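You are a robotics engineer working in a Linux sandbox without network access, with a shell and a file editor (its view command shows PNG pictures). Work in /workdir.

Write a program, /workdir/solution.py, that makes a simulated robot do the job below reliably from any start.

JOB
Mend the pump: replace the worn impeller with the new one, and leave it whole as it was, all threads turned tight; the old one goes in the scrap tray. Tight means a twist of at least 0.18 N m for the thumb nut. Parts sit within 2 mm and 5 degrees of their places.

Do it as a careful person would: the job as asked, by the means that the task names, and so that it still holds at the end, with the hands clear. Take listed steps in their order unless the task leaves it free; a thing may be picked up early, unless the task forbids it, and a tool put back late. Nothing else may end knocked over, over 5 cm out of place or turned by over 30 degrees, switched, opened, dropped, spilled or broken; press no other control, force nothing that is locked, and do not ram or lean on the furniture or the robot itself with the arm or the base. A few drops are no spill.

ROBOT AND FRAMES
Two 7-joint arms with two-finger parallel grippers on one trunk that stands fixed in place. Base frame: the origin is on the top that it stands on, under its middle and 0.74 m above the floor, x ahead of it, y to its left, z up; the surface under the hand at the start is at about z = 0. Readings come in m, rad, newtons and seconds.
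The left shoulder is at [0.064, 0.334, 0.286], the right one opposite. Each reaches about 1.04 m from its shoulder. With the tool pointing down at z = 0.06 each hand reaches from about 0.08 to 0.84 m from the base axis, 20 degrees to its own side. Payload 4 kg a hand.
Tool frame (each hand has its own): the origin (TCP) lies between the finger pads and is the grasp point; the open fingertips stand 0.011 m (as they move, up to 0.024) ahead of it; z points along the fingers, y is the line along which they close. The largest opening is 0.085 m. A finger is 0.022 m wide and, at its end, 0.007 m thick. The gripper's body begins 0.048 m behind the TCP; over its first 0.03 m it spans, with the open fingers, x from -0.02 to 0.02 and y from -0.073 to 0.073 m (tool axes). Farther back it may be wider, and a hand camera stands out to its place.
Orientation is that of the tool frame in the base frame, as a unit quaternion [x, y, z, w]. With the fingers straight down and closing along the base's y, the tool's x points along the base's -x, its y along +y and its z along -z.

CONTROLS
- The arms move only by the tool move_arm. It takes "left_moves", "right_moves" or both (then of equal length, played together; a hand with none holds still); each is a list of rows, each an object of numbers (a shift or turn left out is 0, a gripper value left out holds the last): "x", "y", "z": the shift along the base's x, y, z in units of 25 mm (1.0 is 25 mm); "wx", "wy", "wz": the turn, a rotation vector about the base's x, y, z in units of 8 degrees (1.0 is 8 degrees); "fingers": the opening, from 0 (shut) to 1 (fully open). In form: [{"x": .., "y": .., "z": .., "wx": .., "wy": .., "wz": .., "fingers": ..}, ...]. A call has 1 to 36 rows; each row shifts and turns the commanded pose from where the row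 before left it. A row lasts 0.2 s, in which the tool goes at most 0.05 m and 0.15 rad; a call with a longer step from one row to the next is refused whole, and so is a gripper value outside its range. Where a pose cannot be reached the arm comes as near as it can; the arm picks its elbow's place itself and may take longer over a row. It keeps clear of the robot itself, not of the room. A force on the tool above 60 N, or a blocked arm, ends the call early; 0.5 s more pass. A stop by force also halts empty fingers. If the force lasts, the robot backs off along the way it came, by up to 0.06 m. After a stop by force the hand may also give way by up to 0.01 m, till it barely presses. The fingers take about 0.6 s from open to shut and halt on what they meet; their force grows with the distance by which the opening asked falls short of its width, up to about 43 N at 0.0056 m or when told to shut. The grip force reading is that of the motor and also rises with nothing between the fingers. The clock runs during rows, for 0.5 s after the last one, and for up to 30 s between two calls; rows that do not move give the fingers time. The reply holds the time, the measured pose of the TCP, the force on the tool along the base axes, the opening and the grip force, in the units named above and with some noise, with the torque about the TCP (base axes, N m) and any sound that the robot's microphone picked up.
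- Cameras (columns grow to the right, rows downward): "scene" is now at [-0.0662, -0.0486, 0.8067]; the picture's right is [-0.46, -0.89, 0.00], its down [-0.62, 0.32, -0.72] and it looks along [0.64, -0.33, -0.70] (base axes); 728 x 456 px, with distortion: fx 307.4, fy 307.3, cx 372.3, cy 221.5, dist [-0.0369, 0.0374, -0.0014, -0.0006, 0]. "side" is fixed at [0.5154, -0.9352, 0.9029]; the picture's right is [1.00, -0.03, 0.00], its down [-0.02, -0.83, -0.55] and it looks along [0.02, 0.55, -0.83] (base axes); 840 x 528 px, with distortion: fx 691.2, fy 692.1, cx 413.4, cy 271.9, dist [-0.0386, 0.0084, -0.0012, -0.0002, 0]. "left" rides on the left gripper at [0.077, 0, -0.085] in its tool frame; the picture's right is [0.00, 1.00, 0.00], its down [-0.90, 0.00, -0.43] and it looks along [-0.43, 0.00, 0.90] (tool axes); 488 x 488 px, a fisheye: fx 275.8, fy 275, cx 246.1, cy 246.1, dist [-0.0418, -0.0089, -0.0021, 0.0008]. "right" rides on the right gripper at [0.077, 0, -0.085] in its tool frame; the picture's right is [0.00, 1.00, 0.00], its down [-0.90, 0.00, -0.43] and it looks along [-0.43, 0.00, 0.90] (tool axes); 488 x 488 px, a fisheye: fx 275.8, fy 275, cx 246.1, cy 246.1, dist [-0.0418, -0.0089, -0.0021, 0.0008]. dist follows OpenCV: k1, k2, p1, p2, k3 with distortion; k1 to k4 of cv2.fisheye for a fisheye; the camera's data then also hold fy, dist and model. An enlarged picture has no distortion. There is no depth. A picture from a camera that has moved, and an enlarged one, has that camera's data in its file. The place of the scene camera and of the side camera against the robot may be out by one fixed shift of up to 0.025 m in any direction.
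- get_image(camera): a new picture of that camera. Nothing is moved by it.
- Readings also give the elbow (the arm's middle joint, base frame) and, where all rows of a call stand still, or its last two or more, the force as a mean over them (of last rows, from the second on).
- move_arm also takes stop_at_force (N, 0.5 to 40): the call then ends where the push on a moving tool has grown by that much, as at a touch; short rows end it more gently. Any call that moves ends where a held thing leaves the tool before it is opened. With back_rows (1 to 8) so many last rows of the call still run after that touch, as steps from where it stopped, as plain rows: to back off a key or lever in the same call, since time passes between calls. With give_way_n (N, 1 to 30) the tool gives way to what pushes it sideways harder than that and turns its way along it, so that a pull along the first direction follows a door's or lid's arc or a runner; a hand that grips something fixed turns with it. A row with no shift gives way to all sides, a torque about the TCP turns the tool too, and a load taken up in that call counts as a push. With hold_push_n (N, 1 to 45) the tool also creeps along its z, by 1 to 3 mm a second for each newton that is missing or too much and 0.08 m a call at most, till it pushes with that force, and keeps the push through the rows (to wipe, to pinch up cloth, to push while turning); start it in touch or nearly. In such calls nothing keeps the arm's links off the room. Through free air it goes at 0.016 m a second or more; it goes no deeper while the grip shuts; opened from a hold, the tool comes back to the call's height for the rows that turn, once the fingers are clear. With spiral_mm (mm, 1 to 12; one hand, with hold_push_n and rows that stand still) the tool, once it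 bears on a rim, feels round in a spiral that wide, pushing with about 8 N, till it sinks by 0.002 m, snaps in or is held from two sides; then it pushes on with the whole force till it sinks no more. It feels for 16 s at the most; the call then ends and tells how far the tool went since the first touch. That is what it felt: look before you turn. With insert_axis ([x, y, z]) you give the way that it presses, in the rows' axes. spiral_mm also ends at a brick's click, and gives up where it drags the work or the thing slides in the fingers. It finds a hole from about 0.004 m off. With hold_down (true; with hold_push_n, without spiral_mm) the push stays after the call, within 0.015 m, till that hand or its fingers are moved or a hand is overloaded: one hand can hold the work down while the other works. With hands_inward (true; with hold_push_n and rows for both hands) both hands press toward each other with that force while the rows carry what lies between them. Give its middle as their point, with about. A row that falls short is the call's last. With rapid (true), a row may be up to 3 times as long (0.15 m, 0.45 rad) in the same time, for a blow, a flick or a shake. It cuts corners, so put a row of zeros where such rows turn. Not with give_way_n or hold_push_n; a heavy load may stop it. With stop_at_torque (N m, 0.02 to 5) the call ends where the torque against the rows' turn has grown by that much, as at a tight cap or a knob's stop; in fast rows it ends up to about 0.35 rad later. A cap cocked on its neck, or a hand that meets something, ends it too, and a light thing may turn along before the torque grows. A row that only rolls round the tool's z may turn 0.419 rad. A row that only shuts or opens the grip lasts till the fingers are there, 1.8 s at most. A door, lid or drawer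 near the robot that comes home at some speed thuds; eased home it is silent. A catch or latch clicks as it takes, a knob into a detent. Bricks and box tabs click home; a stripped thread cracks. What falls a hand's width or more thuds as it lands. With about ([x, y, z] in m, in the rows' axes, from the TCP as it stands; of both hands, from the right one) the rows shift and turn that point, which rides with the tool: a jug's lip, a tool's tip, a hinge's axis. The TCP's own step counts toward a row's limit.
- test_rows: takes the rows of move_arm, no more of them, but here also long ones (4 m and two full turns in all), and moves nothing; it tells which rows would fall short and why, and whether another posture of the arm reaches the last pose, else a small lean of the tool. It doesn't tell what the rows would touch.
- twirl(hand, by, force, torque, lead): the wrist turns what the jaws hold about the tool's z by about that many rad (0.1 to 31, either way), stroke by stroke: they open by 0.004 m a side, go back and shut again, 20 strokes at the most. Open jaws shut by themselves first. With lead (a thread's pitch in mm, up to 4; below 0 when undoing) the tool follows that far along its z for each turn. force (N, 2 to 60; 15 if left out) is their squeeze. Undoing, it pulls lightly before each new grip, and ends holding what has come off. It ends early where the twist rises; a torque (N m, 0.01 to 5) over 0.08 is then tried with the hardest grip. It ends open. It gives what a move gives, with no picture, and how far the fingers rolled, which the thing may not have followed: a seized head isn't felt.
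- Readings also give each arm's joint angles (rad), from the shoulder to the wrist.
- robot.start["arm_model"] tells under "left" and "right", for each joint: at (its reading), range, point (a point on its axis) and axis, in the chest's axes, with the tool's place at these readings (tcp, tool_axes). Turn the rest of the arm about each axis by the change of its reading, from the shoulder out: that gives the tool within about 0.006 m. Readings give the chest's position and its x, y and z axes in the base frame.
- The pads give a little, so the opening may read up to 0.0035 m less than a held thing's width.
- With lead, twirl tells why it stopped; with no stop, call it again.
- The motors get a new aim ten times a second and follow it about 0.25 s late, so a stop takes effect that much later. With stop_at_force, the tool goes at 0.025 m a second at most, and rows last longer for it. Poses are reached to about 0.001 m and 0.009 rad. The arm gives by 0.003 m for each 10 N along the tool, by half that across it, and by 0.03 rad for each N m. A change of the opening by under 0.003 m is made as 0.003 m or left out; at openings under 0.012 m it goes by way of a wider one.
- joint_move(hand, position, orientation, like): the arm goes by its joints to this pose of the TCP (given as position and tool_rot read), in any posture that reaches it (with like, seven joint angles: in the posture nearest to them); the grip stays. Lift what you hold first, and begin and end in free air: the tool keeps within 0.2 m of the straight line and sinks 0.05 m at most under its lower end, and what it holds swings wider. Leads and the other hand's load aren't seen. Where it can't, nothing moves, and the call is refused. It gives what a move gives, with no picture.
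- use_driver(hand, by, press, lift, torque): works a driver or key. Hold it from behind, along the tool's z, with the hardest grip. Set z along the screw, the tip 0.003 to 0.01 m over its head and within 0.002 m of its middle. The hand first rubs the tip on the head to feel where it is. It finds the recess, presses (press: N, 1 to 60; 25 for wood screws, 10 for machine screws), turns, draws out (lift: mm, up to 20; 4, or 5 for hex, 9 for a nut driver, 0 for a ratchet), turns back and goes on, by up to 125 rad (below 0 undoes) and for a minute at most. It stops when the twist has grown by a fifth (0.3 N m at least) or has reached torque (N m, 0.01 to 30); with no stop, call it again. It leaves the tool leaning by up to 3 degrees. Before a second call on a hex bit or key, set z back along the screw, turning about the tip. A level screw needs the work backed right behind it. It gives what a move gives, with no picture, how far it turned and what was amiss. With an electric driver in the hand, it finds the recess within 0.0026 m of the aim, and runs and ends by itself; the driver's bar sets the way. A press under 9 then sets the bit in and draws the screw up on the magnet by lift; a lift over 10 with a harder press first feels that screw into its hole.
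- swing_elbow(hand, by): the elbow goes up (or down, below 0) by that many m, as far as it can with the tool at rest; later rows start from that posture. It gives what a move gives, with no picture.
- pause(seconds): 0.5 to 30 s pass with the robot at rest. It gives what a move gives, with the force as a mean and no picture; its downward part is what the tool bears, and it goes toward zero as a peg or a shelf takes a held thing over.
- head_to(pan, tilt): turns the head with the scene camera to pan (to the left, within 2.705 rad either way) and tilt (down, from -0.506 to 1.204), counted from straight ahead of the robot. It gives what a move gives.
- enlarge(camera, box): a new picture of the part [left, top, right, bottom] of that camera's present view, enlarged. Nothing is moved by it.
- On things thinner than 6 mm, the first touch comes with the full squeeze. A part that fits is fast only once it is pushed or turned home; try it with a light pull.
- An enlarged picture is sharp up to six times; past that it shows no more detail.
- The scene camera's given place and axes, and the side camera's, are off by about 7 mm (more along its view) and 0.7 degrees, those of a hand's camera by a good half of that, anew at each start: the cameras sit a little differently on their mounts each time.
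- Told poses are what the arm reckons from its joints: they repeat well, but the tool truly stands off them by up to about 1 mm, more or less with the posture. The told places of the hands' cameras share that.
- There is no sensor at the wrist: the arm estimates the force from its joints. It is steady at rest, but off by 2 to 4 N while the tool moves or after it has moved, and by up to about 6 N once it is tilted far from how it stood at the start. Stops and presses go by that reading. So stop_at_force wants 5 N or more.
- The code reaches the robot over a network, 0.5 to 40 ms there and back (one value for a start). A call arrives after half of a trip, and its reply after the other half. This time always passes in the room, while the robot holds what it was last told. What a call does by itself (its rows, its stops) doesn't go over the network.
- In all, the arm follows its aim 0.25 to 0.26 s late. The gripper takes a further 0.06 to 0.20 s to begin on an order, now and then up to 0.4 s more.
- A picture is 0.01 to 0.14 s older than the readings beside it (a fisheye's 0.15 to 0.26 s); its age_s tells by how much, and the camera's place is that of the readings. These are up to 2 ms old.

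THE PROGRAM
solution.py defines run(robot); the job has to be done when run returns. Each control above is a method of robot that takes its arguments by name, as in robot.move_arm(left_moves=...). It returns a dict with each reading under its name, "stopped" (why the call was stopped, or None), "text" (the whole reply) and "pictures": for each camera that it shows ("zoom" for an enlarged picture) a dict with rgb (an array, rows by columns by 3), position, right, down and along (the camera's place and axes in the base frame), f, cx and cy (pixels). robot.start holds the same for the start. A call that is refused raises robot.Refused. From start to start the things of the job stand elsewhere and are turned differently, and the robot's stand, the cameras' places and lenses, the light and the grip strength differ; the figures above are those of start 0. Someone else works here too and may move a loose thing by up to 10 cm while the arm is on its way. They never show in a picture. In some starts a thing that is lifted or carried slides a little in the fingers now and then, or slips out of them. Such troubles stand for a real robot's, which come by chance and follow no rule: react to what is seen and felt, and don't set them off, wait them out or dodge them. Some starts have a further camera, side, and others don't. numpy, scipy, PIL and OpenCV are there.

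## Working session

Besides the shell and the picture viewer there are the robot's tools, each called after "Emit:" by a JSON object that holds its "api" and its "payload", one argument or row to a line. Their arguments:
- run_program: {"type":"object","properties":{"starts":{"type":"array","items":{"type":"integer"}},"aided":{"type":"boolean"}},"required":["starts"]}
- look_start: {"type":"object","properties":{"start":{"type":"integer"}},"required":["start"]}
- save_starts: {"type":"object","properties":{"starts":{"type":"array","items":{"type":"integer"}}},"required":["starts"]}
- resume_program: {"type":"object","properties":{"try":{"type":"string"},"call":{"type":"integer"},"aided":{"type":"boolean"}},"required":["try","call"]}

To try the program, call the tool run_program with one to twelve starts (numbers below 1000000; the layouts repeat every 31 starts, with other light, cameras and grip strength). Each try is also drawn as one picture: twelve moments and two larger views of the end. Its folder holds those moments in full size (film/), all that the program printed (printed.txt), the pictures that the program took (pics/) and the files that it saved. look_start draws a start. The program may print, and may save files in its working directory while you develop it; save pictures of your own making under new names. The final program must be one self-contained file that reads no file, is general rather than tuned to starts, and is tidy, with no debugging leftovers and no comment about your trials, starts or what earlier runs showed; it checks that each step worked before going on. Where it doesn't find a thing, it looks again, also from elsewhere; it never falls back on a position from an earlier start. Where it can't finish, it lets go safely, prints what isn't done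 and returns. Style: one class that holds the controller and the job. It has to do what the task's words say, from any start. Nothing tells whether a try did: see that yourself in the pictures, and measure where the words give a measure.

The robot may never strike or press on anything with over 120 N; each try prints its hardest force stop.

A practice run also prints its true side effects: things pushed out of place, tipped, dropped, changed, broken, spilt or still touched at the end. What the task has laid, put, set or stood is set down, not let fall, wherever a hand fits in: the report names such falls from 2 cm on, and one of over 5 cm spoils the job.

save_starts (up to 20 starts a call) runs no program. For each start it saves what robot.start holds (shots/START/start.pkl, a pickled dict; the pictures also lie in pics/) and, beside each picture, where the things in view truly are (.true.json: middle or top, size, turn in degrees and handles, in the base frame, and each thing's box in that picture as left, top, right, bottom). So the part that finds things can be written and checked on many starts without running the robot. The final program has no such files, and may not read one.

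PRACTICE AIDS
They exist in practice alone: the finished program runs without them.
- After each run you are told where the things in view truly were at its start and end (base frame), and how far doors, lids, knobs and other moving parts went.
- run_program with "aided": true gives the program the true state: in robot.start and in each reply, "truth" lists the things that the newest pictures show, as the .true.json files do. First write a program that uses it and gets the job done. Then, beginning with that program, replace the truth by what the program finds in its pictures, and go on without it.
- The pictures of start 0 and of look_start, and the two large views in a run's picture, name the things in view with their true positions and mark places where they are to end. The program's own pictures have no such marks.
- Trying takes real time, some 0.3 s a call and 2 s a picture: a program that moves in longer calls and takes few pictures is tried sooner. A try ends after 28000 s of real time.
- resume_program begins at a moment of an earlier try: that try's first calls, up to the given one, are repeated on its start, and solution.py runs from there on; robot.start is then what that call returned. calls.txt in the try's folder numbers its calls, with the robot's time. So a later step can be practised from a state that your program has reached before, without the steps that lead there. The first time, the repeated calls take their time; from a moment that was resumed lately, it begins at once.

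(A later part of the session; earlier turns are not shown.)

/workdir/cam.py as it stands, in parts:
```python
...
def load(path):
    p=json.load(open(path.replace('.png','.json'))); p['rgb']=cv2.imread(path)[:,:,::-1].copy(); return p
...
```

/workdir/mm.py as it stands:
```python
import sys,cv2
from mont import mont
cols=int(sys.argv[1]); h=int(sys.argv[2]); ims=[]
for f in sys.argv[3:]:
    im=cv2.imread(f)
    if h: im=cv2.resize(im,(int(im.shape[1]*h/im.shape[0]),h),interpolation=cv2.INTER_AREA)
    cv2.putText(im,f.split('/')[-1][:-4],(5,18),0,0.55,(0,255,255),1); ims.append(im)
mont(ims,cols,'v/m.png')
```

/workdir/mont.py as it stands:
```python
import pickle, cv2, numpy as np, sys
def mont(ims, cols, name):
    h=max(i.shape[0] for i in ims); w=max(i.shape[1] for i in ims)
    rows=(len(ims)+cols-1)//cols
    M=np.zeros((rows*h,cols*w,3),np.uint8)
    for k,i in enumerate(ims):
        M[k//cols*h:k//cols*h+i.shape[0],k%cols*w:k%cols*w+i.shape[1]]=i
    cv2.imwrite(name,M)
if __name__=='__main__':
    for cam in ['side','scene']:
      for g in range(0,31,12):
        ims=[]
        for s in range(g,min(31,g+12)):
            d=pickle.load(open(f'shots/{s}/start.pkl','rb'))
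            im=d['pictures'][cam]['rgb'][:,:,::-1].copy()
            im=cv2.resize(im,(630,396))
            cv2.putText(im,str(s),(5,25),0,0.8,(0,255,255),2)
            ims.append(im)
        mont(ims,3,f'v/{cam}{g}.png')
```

```bash
cd /workdir; python3 - <<'EOF'
import pickle,numpy as np,glob
np.set_printoptions(suppress=True,precision=2,linewidth=200)
for n in (0,2,4,5,8,10,13,17,22,27):
    s=pickle.load(open(f'shots/{n}/start.pkl','rb'))
    print(n,np.array(s['left_position']),np.array(s['left_elbow']),np.array(s['right_position']),np.array(s['right_elbow']),np.array(s['right_joint angles']),list(s['pictures']))
m=s['arm_model']['right']; print({k:np.array(v) for k,v in m.items()})
EOF
ls shots/0/pics; python3 mm.py 2 380 shots/0/pics/000_scene.png shots/0/pics/000_side.png shots/10/pics/000_scene.png runs/023_start10/film/11*.png
```

```text
0 [ 0.46 -0.06  0.41] [0.25 0.16 0.62] [ 0.43 -0.45  0.36] [ 0.17 -0.28  0.69] [ 0.52  0.29  1.15  1.51 -0.27  1.5  -2.52] ['scene', 'right', 'left', 'side']
2 [0.41 0.44 0.32] [0.14 0.32 0.7 ] [0.38 0.   0.38] [ 0.16 -0.22  0.68] [ 0.85  0.35  0.07  1.2  -0.02  1.59  2.35] ['scene', 'right', 'left', 'side']
4 [ 0.46 -0.06  0.37] [0.24 0.17 0.63] [ 0.38 -0.5   0.32] [ 0.12 -0.33  0.7 ] [ 0.05  0.14  0.63  1.7  -0.09  1.33 -2.55] ['scene', 'right', 'left', 'side']
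5 [ 0.37 -0.07  0.37] [0.18 0.18 0.66] [ 0.44 -0.45  0.33] [ 0.18 -0.27  0.69] [ 0.52  0.31  1.13  1.57 -0.28  1.44 -2.51] ['scene', 'right', 'left', 'side']
8 [ 0.54 -0.04  0.29] [0.3  0.16 0.58] [ 0.43 -0.46  0.39] [ 0.17 -0.28  0.69] [ 0.48  0.26  1.11  1.42 -0.24  1.6  -2.54] ['scene', 'right', 'left', 'side']
10 [ 0.46 -0.01  0.4 ] [0.24 0.21 0.65] [ 0.38 -0.57  0.35] [ 0.14 -0.37  0.7 ] [-0.36  0.21  0.37  1.5  -0.07  1.45 -2.41] ['scene', 'right', 'left', 'side']
13 [ 0.37 -0.07  0.42] [0.2  0.18 0.65] [ 0.33 -0.43  0.42] [ 0.04 -0.32  0.71] [-0.56 -0.05 -0.18  1.54 -0.01  1.65 -2.77] ['scene', 'right', 'left', 'side']
17 [ 0.54 -0.05  0.33] [0.31 0.15 0.58] [ 0.43 -0.45  0.35] [ 0.18 -0.27  0.68] [ 0.55  0.31  1.2   1.52 -0.29  1.5  -2.49] ['scene', 'right', 'left', 'side']
22 [ 0.46 -0.03  0.41] [0.24 0.17 0.63] [ 0.4  -0.44  0.32] [ 0.12 -0.3   0.7 ] [ 0.57  0.15  1.04  1.71 -0.13  1.35 -2.65] ['scene', 'right', 'left', 'side']
27 [ 0.37 -0.06  0.33] [0.18 0.19 0.66] [ 0.34 -0.52  0.4 ] [ 0.09 -0.34  0.71] [-0.33  0.07  0.29  1.49 -0.02  1.59 -2.52] ['scene', 'right', 'left', 'side']
{'at': array([-0.33,  0.07,  0.29,  1.49, -0.02,  1.59, -2.52]), 'range': array([[-3.05,  3.05],
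       [-2.2 ,  2.2 ],
       [-3.05,  3.05],
       [ 0.03,  2.53],
       [-3.05,  3.05],
       [-2.04,  2.04],
       [-3.05,  3.05]]), 'point': array([[ 0.06, -0.33, -0.13],
       [ 0.06, -0.34,  0.  ],
       [ 0.07, -0.35,  0.21],
       [ 0.09, -0.34,  0.42],
       [ 0.26, -0.46,  0.42],
       [ 0.34, -0.52,  0.43],
       [ 0.34, -0.52,  0.26]]), 'axis': array([[ 0.  ,  0.  ,  1.  ],
       [ 0.33,  0.95,  0.  ],
       [-0.06,  0.02, -1.  ],
       [ 0.59,  0.81, -0.02],
       [-0.81,  0.58, -0.02],
       [ 0.59,  0.81, -0.  ],
       [ 0.  ,  0.  ,  1.  ]]), 'slides': array([False, False, False, False, False, False, False]), 'tcp': array([ 0.34, -0.52,  0.12]), 'tool_axes': array([[-1.,  0.,  0.],
       [ 0.,  1., -0.],
       [-0., -0., -1.]])}
000_left.json
000_left.png
000_left.true.json
000_right.json
000_right.png
000_right.true.json
000_scene.json
000_scene.png
000_scene.true.json
000_side.json
000_side.png
000_side.true.json
```

View /workdir/v/m.png

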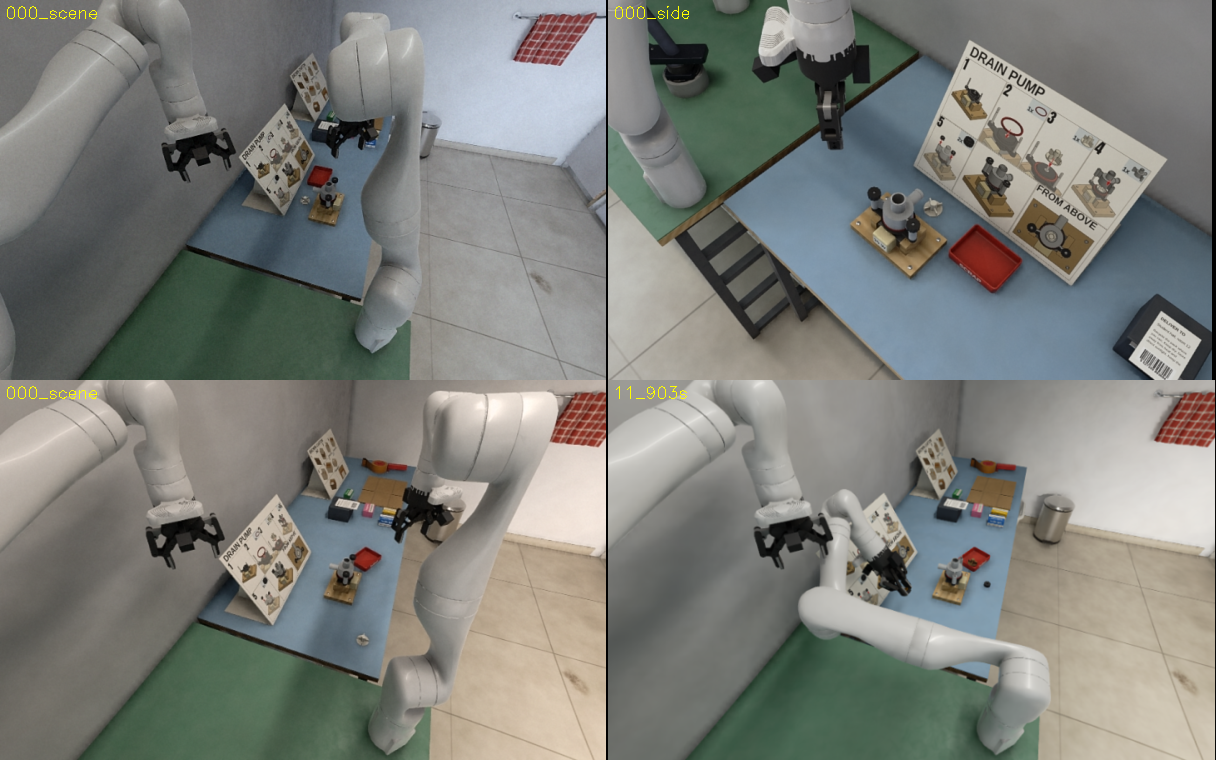

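```bash
cd /workdir && cat build.py && wc -l src/*.py && cat src/a_geom.py
```

```text
import sys,glob,re
final='final' in sys.argv
out=''
for f in sorted(glob.glob('/workdir/src/*.py')):
    if final and 'spy' in f: continue
    out+=open(f).read()
if final:
    out=''.join(l for l in out.splitlines(True) if not l.rstrip().endswith('# dev'))
    out=re.sub(r'\n\n\n+(    )',r'\n\n\1',out)
open('/workdir/solution.py','w').write(out)
compile(out,'solution.py','exec'); print(len(out.splitlines()),'lines')
  410 src/a_geom.py
  146 src/b_parts.py
   56 src/c_spy.py
  719 src/d_job.py
 1331 total
from functools import lru_cache
from itertools import product

import cv2
import numpy as np
from scipy.spatial import ConvexHull
from scipy.spatial.transform import Rotation

MM = 0.001
CELL = 4 * MM
UP = np.array([0.0, 0.0, 1.0])
DOWN = np.diag([-1.0, 1.0, -1.0])


# ---------------------------------------------------------------- frames

def turn(vector):
    """The rotation matrix of a rotation vector."""
    return Rotation.from_rotvec(np.asarray(vector, float)).as_matrix()


def turn_of(matrix):
    """The rotation vector of a rotation matrix."""
    return Rotation.from_matrix(matrix).as_rotvec()


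def frame(place=(0, 0, 0), axes=np.eye(3)):
    pose = np.eye(4)
    pose[:3, :3], pose[:3, 3] = axes, place
    return pose


def level(place, yaw=0.0):
    return frame(place, turn(UP * yaw))


def apply(pose, points):
    return np.asarray(points, float) @ pose[:3, :3].T + pose[:3, 3]


def inverse(pose):
    return frame(-pose[:3, :3].T @ pose[:3, 3], pose[:3, :3].T)


def shifted(pose, by):
    return frame(pose[:3, 3] + by, pose[:3, :3])


def yaw_of(pose):
    return np.arctan2(pose[1, 0] - pose[0, 1], pose[0, 0] + pose[1, 1])


def pointing_down(place, yaw, lean=0.0):
    """A tool pose; a positive lean raises the camera's side."""
    return frame(place, turn(UP * yaw) @ DOWN @ turn([0, lean, 0]))


def swing(start, end):
    """The shortest rotation that takes one direction to another."""
    axis = np.cross(start, end)
    return turn(unit(axis) * np.arctan2(norm(axis), start @ end))


def tilt_of(pose):
    return np.arccos(np.clip(pose[2, 2], -1, 1))


def wrap(angle):
    return (angle + np.pi) % (2 * np.pi) - np.pi


def unit(vectors):
    return vectors / (np.linalg.norm(vectors, axis=-1, keepdims=True) + 1e-12)


def norm(vector):
    return float(np.linalg.norm(vector))


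# ---------------------------------------------------------------- solids

def solid(points, colour, marks=True):
    """A convex solid from corner points in mm; `marks` tells whether its edges are fit to measure by."""
    points = np.asarray(points, float) * MM
    hull = ConvexHull(points)
    planes = hull.equations
    face, corner = np.indices(hull.neighbors.shape).reshape(2, -1)
    other = hull.neighbors.ravel()
    real = (face < other) & ((planes[face, :3] * planes[other, :3]).sum(1) < 0.99999)
    face, corner, other = face[real], corner[real], other[real]
    middle = (points.min(0) + points.max(0)) / 2
    return dict(points=points, colour=colour, marks=marks, middle=middle,
                radius=np.linalg.norm(points - middle, axis=1).max(),
                planes=np.unique(planes.round(7), axis=0),
                ends=np.c_[hull.simplices[face, (corner + 1) % 3], hull.simplices[face, (corner + 2) % 3]],
                sides=np.stack([planes[face, :3], planes[other, :3]], 1))


def block(x, y, z):
    return np.array([(i, j, k) for i in x for j in y for k in z], float)


def drum(*rings, at=(0, 0), sides=40):
    """Corner points of a round body given as (radius, height) rings."""
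    angle = np.arange(sides) * 2 * np.pi / sides
    grow = 2 / (1 + np.cos(np.pi / sides))
    return np.vstack([np.c_[at[0] + r * grow * np.cos(angle), at[1] + r * grow * np.sin(angle), np.full(sides, z)]
                      for r, z in rings])


def spun(points, degrees):
    return points @ turn(UP * np.radians(degrees)).T


def cast(origin, rays, bodies):
    """For each ray the distance, colour, normal and body index of the first of (solids, pose) that it meets."""
    depth = np.full(len(rays), np.inf)
    colour, normal = np.zeros((2, len(rays), 3))
    owner = np.full(len(rays), -1)
    for index, (solids, pose) in enumerate(bodies):
        start, ways = apply(inverse(pose), origin), rays @ pose[:3, :3]
        for part in solids:
            to = part["middle"] - start
            near = np.flatnonzero(to @ to - (ways @ to) ** 2 < part["radius"] ** 2)
            if not len(near):
                continue
            rate = ways[near] @ part["planes"][:, :3].T
            reach = -(part["planes"][:, :3] @ start + part["planes"][:, 3]) / np.where(rate == 0, 1e-12, rate)
            entries = np.where(rate < 0, reach, -np.inf)
            entry = entries.max(1)
            hit = (entry > 0) & (entry < np.where(rate >= 0, reach, np.inf).min(1)) & (entry < depth[near])
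            near = near[hit]
            depth[near], colour[near], owner[near] = entry[hit], part["colour"], index
            normal[near] = part["planes"][entries[hit].argmax(1), :3] @ pose[:3, :3].T
    return depth, colour, normal, owner


def distance(points, bodies):
    """For each point a lower bound of its distance from the bodies (below 0 inside)."""
    gap = np.full(len(points), np.inf)
    for solids, pose in bodies:
        local = apply(inverse(pose), points)
        for part in solids:
            gap = np.minimum(gap, (local @ part["planes"][:, :3].T + part["planes"][:, 3]).max(1))
    return gap


def joined(bodies):
    """The solids of several (solids, pose) as one body."""
    return [solid(apply(pose, part["points"]) / MM, part["colour"], part["marks"])
            for solids, pose in bodies for part in solids]


def corners(solids):
    return np.vstack([part["points"] for part in solids])


def skin(solids):
    """Points along all edges of a body."""
    return np.vstack([np.linspace(*part["points"][part["ends"].T], 4).reshape(-1, 3) for part in solids])


# ---------------------------------------------------------------- pictures

def picture(data, mount=np.eye(4), own=(), light=1.0):
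    """A camera's picture, evened out for the light, with its corrected pose and the robot's own bodies in view."""
    axes = Rotation.from_matrix(np.array([data["right"], data["down"], data["along"]], float).T).as_matrix()
    told = frame(data["position"], axes)
    return dict(rgb=(data["rgb"] / light).astype(np.float32), told=told, pose=told @ mount, own=list(own),
                focal=np.array([data["f"], data.get("fy", data["f"])]), centre=np.array([data["cx"], data["cy"]]),
                dist=np.array(data.get("dist", np.zeros(5)), float), fisheye=data.get("model") == "fisheye")


def project(pic, points):
    local = apply(inverse(pic["pose"]), np.reshape(points, (-1, 3)))
    k = pic["dist"]
    if pic["fisheye"]:
        radius = np.hypot(local[:, 0], local[:, 1]) + 1e-12
        angle = np.arctan2(radius, local[:, 2])
        bent = angle * np.polyval([*k[3::-1], 1], np.minimum(angle, 1.5) ** 2)
        flat = local[:, :2] * (bent / radius)[:, None]
    else:
        flat = np.clip(local[:, :2] / np.maximum(local[:, 2:], 1e-6), -9, 9)
        x, y = flat.T
        rr = x * x + y * y
        flat = (flat * np.polyval([k[4], k[1], k[0], 1], np.minimum(rr, 3))[:, None]
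                + np.c_[2 * k[2] * x * y + k[3] * (rr + 2 * x * x), 2 * k[3] * x * y + k[2] * (rr + 2 * y * y)])
    return flat * pic["focal"] + pic["centre"]


def rays_of(pic, pixels):
    flat = (np.reshape(pixels, (-1, 2)) - pic["centre"]) / pic["focal"]
    if pic["fisheye"]:
        bent = np.linalg.norm(flat, axis=1) + 1e-12
        angle = bent
        for _ in range(8):
            angle = bent / np.polyval([*pic["dist"][3::-1], 1], np.minimum(angle, 1.5) ** 2)
        local = np.c_[flat * (np.sin(angle) / bent)[:, None], np.cos(angle)]
    else:
        flat = cv2.undistortPoints(flat[:, None], np.eye(3), pic["dist"])[:, 0]
        local = unit(np.c_[flat, np.ones(len(flat))])
    return local @ pic["pose"][:3, :3].T


def inside(pic, pixels, margin=2):
    height, width = pic["rgb"].shape[:2]
    within = ((pixels >= margin) & (pixels <= [width - 1 - margin, height - 1 - margin])).all(-1)
    if pic["fisheye"]:
        within &= np.linalg.norm(pixels - pic["centre"], axis=-1) < 0.56 * width - margin
    return within


def sample(image, pixels):
    pixels = np.asarray(pixels, np.float32)
    return cv2.remap(image, pixels[..., 0], pixels[..., 1], cv2.INTER_LINEAR, borderMode=cv2.BORDER_REPLICATE)


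def pixel_size(pic, point):
    return norm(point - pic["pose"][:3, 3]) / pic["focal"][0]


# ---------------------------------------------------------------- fitting a model's edges to pictures

def outline(pic, solids, pose, others, ground):
    """Points on the edges that a body shows in a picture, with their normals and the colour step across them."""
    eye = pic["pose"][:3, 3]
    local_eye = apply(inverse(pose), eye)
    size = pixel_size(pic, apply(pose, solids[0]["middle"]))
    points, ways = [], []
    for part in solids:
        if not part["marks"]:
            continue
        a, b = part["points"][part["ends"].T]
        facing = (part["sides"] * (local_eye - a)[:, None]).sum(2) > 0
        crease = (part["sides"][:, 0] * part["sides"][:, 1]).sum(1) < 0.8
        shown = np.flatnonzero((facing[:, 0] != facing[:, 1]) | (facing.all(1) & crease))
        counts = np.ceil(np.linalg.norm(b - a, axis=1)[shown] / (5 * size)).astype(int)
        edge = np.repeat(shown, counts)
        share = (np.arange(len(edge)) - np.repeat(np.cumsum(counts) - counts, counts) + 0.5) / np.repeat(counts, counts)
        points.append(a[edge] + share[:, None] * (b - a)[edge])
        ways.append(unit(b - a)[edge])
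    points, ways = apply(pose, np.vstack(points)), np.vstack(ways) @ pose[:3, :3].T
    pixels = project(pic, points)
    along = project(pic, points + ways * size) - pixels
    keep = inside(pic, pixels, 4) & (np.linalg.norm(along, axis=1) > 0.15)
    bodies = [(solids, pose), *others, *pic["own"]]
    depth = cast(eye, unit(points - eye), bodies)[0]
    keep &= depth > np.linalg.norm(points - eye, axis=1) - 0.25 * MM
    points, pixels, across = points[keep], pixels[keep], unit(along[keep]) @ [[0, 1], [-1, 0]]
    if not len(points):
        return points, pixels, across, np.zeros((0, 3))
    near, far = (cast(eye, rays_of(pic, pixels + side * across), bodies) for side in (-1.2, 1.2))
    for hit in (near, far):
        hit[1][hit[3] < 0] = ground
    step = np.log(far[1] + 15) - np.log(near[1] + 15)
    jump = np.abs(np.minimum(near[0], 9) - np.minimum(far[0], 9)) > 4 * MM + 6 * size
    keep = (np.linalg.norm(step, axis=1) > 0.1) | ((near[2] * far[2]).sum(1) < 0.8) | jump
    return points[keep], pixels[keep], across[keep], step[keep]


def edge_offsets(pic, pixels, across, step, reach):
    """How far along its normal each outline point has to go to the best edge within `reach` px, and its weight."""
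    span = np.arange(-int(reach) - 2, int(reach) + 3)
    line = pixels[:, None] + span[None, :, None] * across[:, None]
    along = across @ [[0, 1], [-1, 0]]
    profile = sum(sample(pic["rgb"], line + side * along[:, None]) for side in (-2, -1, 0, 1, 2)) / 5
    slope = profile[:, 2:] - profile[:, :-2]
    strength = np.linalg.norm(slope, axis=2)
    contrast = strength / np.sqrt(profile[:, 1:-1].mean(2) + 12)
    expected = np.linalg.norm(step, axis=1) > 0.25
    agree = (unit(slope) * unit(step)[:, None]).sum(2)
    merit = np.sqrt(contrast) * np.where(expected[:, None], np.clip(0.75 + agree, 0.3, 1), 1)
    merit *= np.exp(-0.7 * (span[1:-1] / reach) ** 2)
    peak = (strength[:, 1:-1] >= strength[:, :-2]) & (strength[:, 1:-1] > strength[:, 2:])
    best = np.where(peak, merit[:, 1:-1], 0).argmax(1) + 1
    rows = np.arange(len(best))
    low, mid, high = (strength[rows, best + i] for i in (-1, 0, 1))
    offset = span[1:-1][best] + np.clip(0.5 * (low - high) / (low - 2 * mid + high - 1e-6), -0.5, 0.5)
    weight = np.clip((contrast[rows, best] - 0.5) / 2.5, 0, 1) * peak.any(1) * np.where(expected, 1, 0.5)
    return offset, weight, expected


def fit(solids, pose, pics, sigma, ground, others=(), reach=4 * MM, axes=np.eye(3), mount=None):
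    """Fits a body's pose to its edges in the pictures.

    sigma: how far the pose may be off, along and about `axes`. With `mount`, the camera's mount is
    fitted as well, in place. Returns the pose and the share of the outline that lies on an edge.
    """
    prior, moved = pose, np.zeros(12)
    spread = np.r_[sigma, [4 * MM] * 3, [0.008] * 3] if mount is not None else np.r_[sigma, [1e-9] * 6]
    share = 0.0
    for shrink in (1, 1, 0.6, 0.4, 0.25, 0.15, 0.1, 0):
        rows, gaps, weights, widths, sure = [], [], [], [], []
        for pic in pics:
            points, pixels, across, step = outline(pic, solids, pose, others, ground)
            if len(points) < 8:
                continue
            size = pixel_size(pic, points.mean(0))
            width = max(3.0, reach * shrink / size)
            offset, weight, expected = edge_offsets(pic, pixels, across, step, width)
            pull = np.stack([((project(pic, points + d) - pixels) * across).sum(1) for d in np.eye(3) * 1e-5], 1) / 1e-5
            seen, local_pull = apply(inverse(pic["pose"]), points), pull @ pic["pose"][:3, :3]
            rows.append(np.c_[pull @ axes, np.cross(points - pose[:3, 3], pull) @ axes,
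                              -local_pull, -np.cross(seen, local_pull)])
            gaps.append(offset)
            weights.append(weight)
            widths.append(np.full(len(offset), width))
            sure.append((np.abs(offset) < max(1.2, 0.45 * MM / size))[expected] * (weight[expected] > 0.15))
        if not rows:
            return prior, 0.0
        rows, gaps, weights, widths, sure = (np.concatenate(x) for x in (rows, gaps, weights, widths, sure))
        share = sure.sum() / max(len(sure), 25)
        change = np.zeros(12)
        for soft in (1.0, 0.6, 0.4, 0.3, 0.25):
            trust = weights / (1 + ((gaps - rows @ change) / (soft * widths)) ** 2) ** 2 / (0.5 * widths) ** 2
            scaled = rows * spread
            change = spread * np.linalg.solve(scaled.T @ (scaled * trust[:, None]) + np.eye(12),
                                              scaled.T @ (gaps * trust) - moved / spread)
        moved += change
        pose = frame(pose[:3, 3] + axes @ change[:3], turn(axes @ change[3:6]) @ pose[:3, :3])
        if mount is not None:
            mount[:] = mount @ frame(change[6:9], turn(change[9:]))
            for pic in pics:
                pic["pose"] = pic["told"] @ mount
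    return pose, share


# ---------------------------------------------------------------- searching a picture for a model

def tones(rgb):
    """Brightness and two hue values, on a scale on which a change of the light is a small shift."""
    values = np.log(rgb + 15) @ [[0.2, 1, -0.5], [0.2, 0, 1], [0.2, -1, -0.5]]
    return cv2.GaussianBlur(values.astype(np.float32), (0, 0), 0.7)


def grid(middle, cell, count):
    """A level square of (2 * count + 1)^2 points; the first index runs along x."""
    x, y = np.mgrid[-count:count + 1, -count:count + 1] * cell
    return middle + np.dstack([x, y, 0 * x])


def colours_at(pic, points, others):
    """The picture's colours at a grid of points, and where these are in view and not hidden by known bodies."""
    eye, flat = pic["pose"][:3, 3], points.reshape(-1, 3)
    pixels = project(pic, flat)
    shown = inside(pic, pixels) & (cast(eye, unit(flat - eye), [*others, *pic["own"]])[3] < 0)
    return sample(pic["rgb"], pixels.reshape(*points.shape[:2], 2)), shown.reshape(points.shape[:2])


def heights_of(bodies, points):
    """The height of the bodies' upper surface at a grid of points; nan beside them."""
    eye = points.mean((0, 1)) + 50 * UP
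    rays = unit(points.reshape(-1, 3) - eye)
    depth = cast(eye, rays, bodies)[0]
    return np.where(np.isfinite(depth), eye[2] + rays[:, 2] * depth, np.nan).reshape(points.shape[:2])


def gaps_to(taken):
    """For each cell of a map, its distance from the nearest taken cell."""
    return cv2.distanceTransform((~taken).astype(np.uint8), cv2.DIST_L2, 5) * CELL


def light_on(pic, solids, pose):
    """How much brighter than its model a body shows in a picture, for red, green and blue."""
    eye, points = pic["pose"][:3, 3], grid(pose[:3, 3], 0.004, 40)
    seen, shown = colours_at(pic, points, [])
    _, colour, normal, _ = cast(eye, unit(points[shown] - eye), [(solids, pose)])
    lit = (normal[:, 2] > 0.7) & (colour.mean(1) > 100)
    return np.median(seen[shown][lit] / colour[lit], 0)


def search(solids, rests, pic, middle, radius, ground, others=()):
    """Slides renderings of a body in its resting poses over a picture; returns (score, pose), best first."""
    eye, points = pic["pose"][:3, 3], np.vstack([apply(rest, corners(solids)) for rest in rests])
    extent = np.linalg.norm(points[:, :2], axis=1).max()
    cell, stride = extent / 13, max(0.05, 0.4 * extent)
    half, slide = 20, int(stride / cell) + 1
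    backdrop, found = (120, 120, 120) if ground is None else ground, []
    for spot in grid(np.r_[middle[:2], 0], 2 * stride, int(radius / stride / 2 + 0.5)).reshape(-1, 3):
        centre = spot + UP * (points[:, 2].min() + points[:, 2].max()) / 2
        if norm((spot - middle)[:2]) > radius + stride:
            continue
        patch, shown = colours_at(pic, grid(centre, cell, half + slide), others)
        if shown[half:-half, half:-half].mean() < 0.05:
            continue
        patch[~shown] = backdrop
        patch, rays = tones(patch), unit(grid(centre, cell, half).reshape(-1, 3) - eye)
        for rest in rests:
            _, colour, normal, owner = cast(eye, rays, [(solids, shifted(rest, spot))])
            colour *= 0.75 + 0.25 * normal[:, 2:]
            mask = (owner == 0).reshape(2 * half + 1, -1).astype(np.float32)
            colour[owner < 0] = backdrop
            if ground is not None:
                mask = cv2.dilate(mask, cv2.getStructuringElement(cv2.MORPH_ELLIPSE, (9, 9)))
            model = tones(colour.reshape(*mask.shape, 3))
            brighter = cv2.matchTemplate(patch[..., 0].copy(), mask, cv2.TM_CCORR) - (model[..., 0] * mask).sum()
            error = cv2.matchTemplate(patch, model, cv2.TM_SQDIFF, mask=mask) - 0.9 * brighter ** 2 / mask.sum()
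            score = 1 - error / (model[mask > 0].var(0).sum() * mask.sum())
            best = np.unravel_index(score.argmax(), score.shape)
            found.append((float(score[best]), shifted(rest, spot + np.r_[np.array(best) - slide, 0] * cell)))
    return sorted(found, key=lambda hit: -hit[0])


def apart(hits, gap):
    """The best hit of each place."""
    kept = []
    for score, pose in hits:
        if all(norm((pose - other)[:2, 3]) > gap for _, other in kept):
            kept.append((score, pose))
    return kept
```

```bash
cd /workdir && cat src/b_parts.py && cat src/c_spy.py
```

```text
# ---------------------------------------------------------------- the things of the job (mm)
# The pump's frame has its origin on the table under the shaft, x along the board and y along the outlet.

WOOD, BLACK, GREY, RED = (143, 117, 81), (43, 41, 39), (133, 132, 130), (144, 45, 34)
CREAM, BROWN, STEEL, HOLE = (169, 165, 152), (112, 72, 38), (150, 148, 145), (22, 22, 22)
BRASS = (190, 140, 25)
STUDS = ((-50, -14), (50, -14))


def pump_solids():
    parts = [solid(block((-85, 85), (-55, 55), (0, 16)), WOOD),
             solid(block((-21, 21), (-51, -20), (19, 51)), (168, 157, 118)),
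             solid(block((-32, 32), (-22, 22), (16, 50)), (60, 57, 54), marks=False),
             solid(drum((34, 66), (34, 72)), BLACK),
             solid(drum((30, 72), (30, 75)), RED),
             solid(drum((26, 74), (26, 75.05)), HOLE),
             solid(drum((25, 74), (25, 79)), BLACK, marks=False),
             solid(drum((6, 78), (6, 80), sides=20), STEEL),
             solid(drum((2.5, 78), (2.5, 93.2), (1.7, 94), sides=16), STEEL)]
    for x, y in STUDS:
        parts += [solid(block((0.64 * x, 0.98 * x), (-30, 30), (16, 49)), WOOD),
                  solid(block((0, x), (y - 7, y + 7), (66, 72)), BLACK),
                  solid(drum((7.5, 66), (7.5, 75), at=(x, y), sides=20), BLACK),
                  solid(drum((3, 74), (3, 122), (2, 123), at=(x, y), sides=16), STEEL)]
    return parts


def housing_solids():
    parts = [solid(drum((29.1, 0), (29.1, 34)), GREY),
             solid(drum((14, 30), (14, 64)), GREY),
             solid(drum((15, 56), (15, 60)), GREY),
             solid(drum((11.5, 60), (11.5, 64.05)), HOLE),
             solid(drum((26, -0.05), (26, 4)), (95, 95, 95)),
             solid(drum((10.5, 20), (10.5, 61), at=(0, -17), sides=24) @ turn([-np.pi / 2, 0, 0]).T, GREY)]
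    for x, y in STUDS:
        parts += [solid(drum((7.5, 0), (7.5, 34), at=(x, y), sides=24), GREY),
                  solid(drum((3.5, -0.05), (3.5, 34.05), at=(x, y), sides=16), HOLE),
                  solid(spun(block((0.5 * x, 0.94 * x), (-1.5, 1.5), (4, 33.9)), -0.3 * x), GREY)]
    return parts


def nut_solids():
    ridge = np.vstack([spun(block((-r, r), (0,), (3, 14)), angle) for r, angle in ((12.1, -15), (13, 0), (12.1, 15))])
    return ([solid(spun(ridge, angle), BLACK) for angle in range(0, 180, 30)]
            + [solid(drum((8, 0), (8, 3.5), sides=24), BRASS), solid(drum((3.2, -0.05), (3.2, 14.05), sides=12), HOLE)])


def impeller_solids(colour):
    return ([solid(drum((20, 0), (20, 3)), colour), solid(drum((7, 1), (7, 25), sides=24), colour)]
            + [solid(spun(block((-20, 20), (-1.2, 1.2), (1, 14.4)), angle), colour) for angle in (0, 90)])


def tray_solids():
    walls = [block((-56, 56), (41.5, 44.5), (0, 25)), block((56.5, 59.5), (-41, 41), (0, 25))]
    return ([solid(block((-57, 57), (-42, 42), (0, 4)), RED, marks=False)]
            + [solid(spun(wall, angle), RED) for wall in walls for angle in (0, 180)])


def finger_reach(width):
    """How far the fingertips stand ahead of the TCP at this opening."""
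    return 0.024 - 0.013 * (width / 0.085) ** 2


def gripper_solids(width):
    """The gripper with its camera and wrist, in the tool frame."""
    half, tip = width / 2 / MM, finger_reach(width) / MM
    pad = block((-11.3, 11.3), (half, half + 7.8), (tip - 38, tip + 0.3))
    link = np.vstack([block((-8, 8), (half + 5, half + 11), (tip - 12,)),
                      block((-15, 15), (half + 1, half + 30), (tip - 48,)),
                      block((-15, 15), (40, 58 + 0.35 * half), (-80,))])
    knuckle = np.vstack([block((-20, 20), (half + 1, half + 14), (tip - 41,)), block((-20, 20), (5, 20), (-80,))])
    shapes = [spun(shape, angle) for shape in (pad, link, knuckle) for angle in (0, 180)]
    shapes += [np.vstack([block((-20, 20), (-38, 38), (-48,)), drum((40, -110), (48, -300), sides=12)]),
               block((40, 105), (-22, 22), (-125, -89)), block((-65, 85), (-45, 45), (-185, -130))]
    return [solid(shape, BLACK, marks=False) for shape in shapes]


@lru_cache
def underside(width):
    """Points all over the side of the gripper that faces ahead, in the tool frame."""
    points = grid(np.zeros(3), 5 * MM, 22)
    points[..., 2] = heights_of([(gripper_solids(width), np.eye(4))], points)
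    return points[np.isfinite(points[..., 2])]


def resting(solids, tilt, side, yaws):
    """The poses of a body that lies on the table, tilted by so many degrees with that side of it on top."""
    up = spun(turn([0, np.radians(tilt), 0]) @ UP, side)
    axes = swing(up, UP) if tilt < 180 else DOWN
    points = corners(solids) @ axes.T
    middle = axes @ UP * corners(solids)[:, 2].max() / 2
    return [level((0, 0, 0), yaw) @ frame(-np.r_[middle[:2], points[:, 2].min()], axes) for yaw in np.radians(yaws)]


def part(solids, yaws, seat=(0, 0, 0), grip=0, holds=((0, 0, 0),), spins=(0,), tipped=()):
    """What is known of a thing.

    yaws: those to search for; seat: its place on the pump; grip: the TCP's height over its foot;
    holds: its round stretches (from, to, width), the usual one first; spins: turns about its axis that a
    fit starts from; tipped: (tilt, side) of the ways in which it may lie after a fall.
    """
    points = corners(solids)
    return dict(solids=solids, seat=level(np.array(seat) * MM), grip=grip * MM, holds=np.array(holds) * MM,
                width=holds[0][2] * MM, spins=np.radians(spins), upright=resting(solids, 0, 0, yaws),
                tipped=[pose for tilt, side in tipped
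                        for pose in resting(solids, tilt, side, range(0, 360, 20) if tilt < 180 else yaws)],
                radius=np.linalg.norm(points[:, :2], axis=1).max(), height=points[:, 2].max())


NUTS = ("first nut", "second nut")
PARTS = {"pump": part(pump_solids(), range(0, 360, 20)),
         "tray": part(tray_solids(), range(0, 180, 15)),
         "housing": part(housing_solids(), range(0, 360, 15), (0, 0, 75), 60, ((38, 64, 28), (2, 32, 58)),
                         tipped=((128, -39), (128, -141), (90, -33), (90, -147), (90, 90), (117, 90), (145, 30),
                                 (145, 150), (180, 0))),
         **{name: part(impeller_solids(colour), (0,), (0, 0, 80), 39.5, ((15, 25, 14), (0, 3, 40)), (0, 30, 60),
                       tipped=((127, 45), (90, 0), (180, 0)))
            for name, colour in (("worn impeller", BROWN), ("new impeller", CREAM))},
         **{name: part(nut_solids(), (0,), (*stud, 109), 24.8, ((3, 14, 25.5),), (0, 10, 20),
                       tipped=((90, 15), (180, 0)))
            for name, stud in zip(NUTS, STUDS)}}
WHOLE = joined([(PARTS[name]["solids"], PARTS[name]["seat"] @ level((0, 0, 0), np.radians(15) * (name in NUTS)))
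                for name in ("pump", "housing", *NUTS)])
PITCH = 1 * MM
THREAD = 6 * MM
LOBE = np.radians(30)
LEANS = np.radians(np.arange(-36, 55, 9))


def middle_of(name, pose):
    return apply(pose, UP * PARTS[name]["height"] / 2)


def tilt_left(axis):
    """How far from upright a held thing with this axis (in the tool frame) stays at the best lean of the tool."""
    angle = np.arctan2(axis[0], -axis[2])
    return abs(angle - np.clip(angle, LEANS[0], LEANS[-1]))


def settled(name, pose, floor):
    """The pose in which a thing comes to rest that is let go like this, just above a floor."""
    if tilt_of(pose) < 0.8:
        return frame(np.r_[middle_of(name, pose)[:2], floor], swing(pose[:3, 2], UP) @ pose[:3, :3])
    return shifted(pose, UP * (floor - apply(pose, corners(PARTS[name]["solids"]))[:, 2].min()))


import sys, traceback, pickle, json, os
np.set_printoptions(suppress=True, linewidth=250)


class Spy:
    def __init__(self, robot):
        self.r, self.count, self.notes, self.start, self.Refused = robot, 0, [], robot.start, robot.Refused
        self.trace, self.out, self.hand, self.events = open("trace.txt", "w"), open("log.txt", "w"), "right", []

    def __getattr__(self, name):
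        def call(**k):
            self.count += 1
            s = getattr(self.r, name)(**k)
            if "t" in s:
                h = self.hand
                rows = k.get(h + "_moves", [])
                print(self.count, name, len(rows), {a: round(b, 2) for a, b in rows[0].items() if abs(b) > .005 or a == "fingers"} if rows else "", "t", s["t"], s[h + "_position"], "F", s[h + "_ft_force"], "T", s[h + "_wrist_torque"], "w", s[h + "_gripper_width"], "gf", s[h + "_finger_force"], "q", s[h + "_joint angles"], [x for x in s["text"].split("\n") if x.startswith("heard")], (s["stopped"] or "")[:90], file=self.trace, flush=True)
            return s
        return call

    def note(self, name, pic, solids, best, ground, others):
        im = (255 * np.clip(pic["rgb"][:, :, ::-1] / 255, 0, 1) ** .75).astype(np.uint8).copy()
        _, px, _, step = outline(pic, solids, best[0], others, ground)
        for q, st in zip(px, step):
            cv2.circle(im, tuple(np.round(q * 8).astype(int).tolist()), 8, (0, 255, 0) if norm(st) > .25 else (255, 0, 255), -1, cv2.LINE_AA, 3)
        cv2.putText(im, f"{name} {best[1]:.2f}", (5, 478), 0, .7, (0, 255, 255), 2)
        cv2.imwrite(f"f{self.count:04d}.jpg", im)
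        self.notes.append(dict(n=self.count, name=name, pic=dict(pic, rgb=pic["rgb"].astype(np.float16)), solids=solids, best=best, ground=ground, others=others))

    def map(self, job):
        im = np.zeros((*job.free.shape, 3), np.uint8)
        im[job.free] = (0, 160, 0); im[job.foreign] = (0, 0, 200)
        im[np.isfinite(heights_of(job.bodies(), job.cells))] = (255, 255, 255)
        cv2.imwrite("map.png", cv2.resize(im[::-1, ::-1], None, fx=2, fy=2, interpolation=0))

    def truth(self, name):
        pass

    def keep(self, job, index):
        job.rest()
        print("=== STEP", index, "call", self.count, file=self.out)
        pickle.dump((index, self.count, {k: v for k, v in job.__dict__.items() if k != "robot"}), open(f"state{index}.pkl", "wb"))

    def restore(self, job):
        if self.start.get("t", 1) == 0:
            return 0
        index, self.count, saved = pickle.load(open(open("/workdir/resume.txt").read().strip(), "rb"))
        job.__dict__.update(saved)
        self.hand = job.hand
        return index

    def save(self):
        pickle.dump(self.notes, open("notes.pkl", "wb"))
        print("; ".join(self.events))
```

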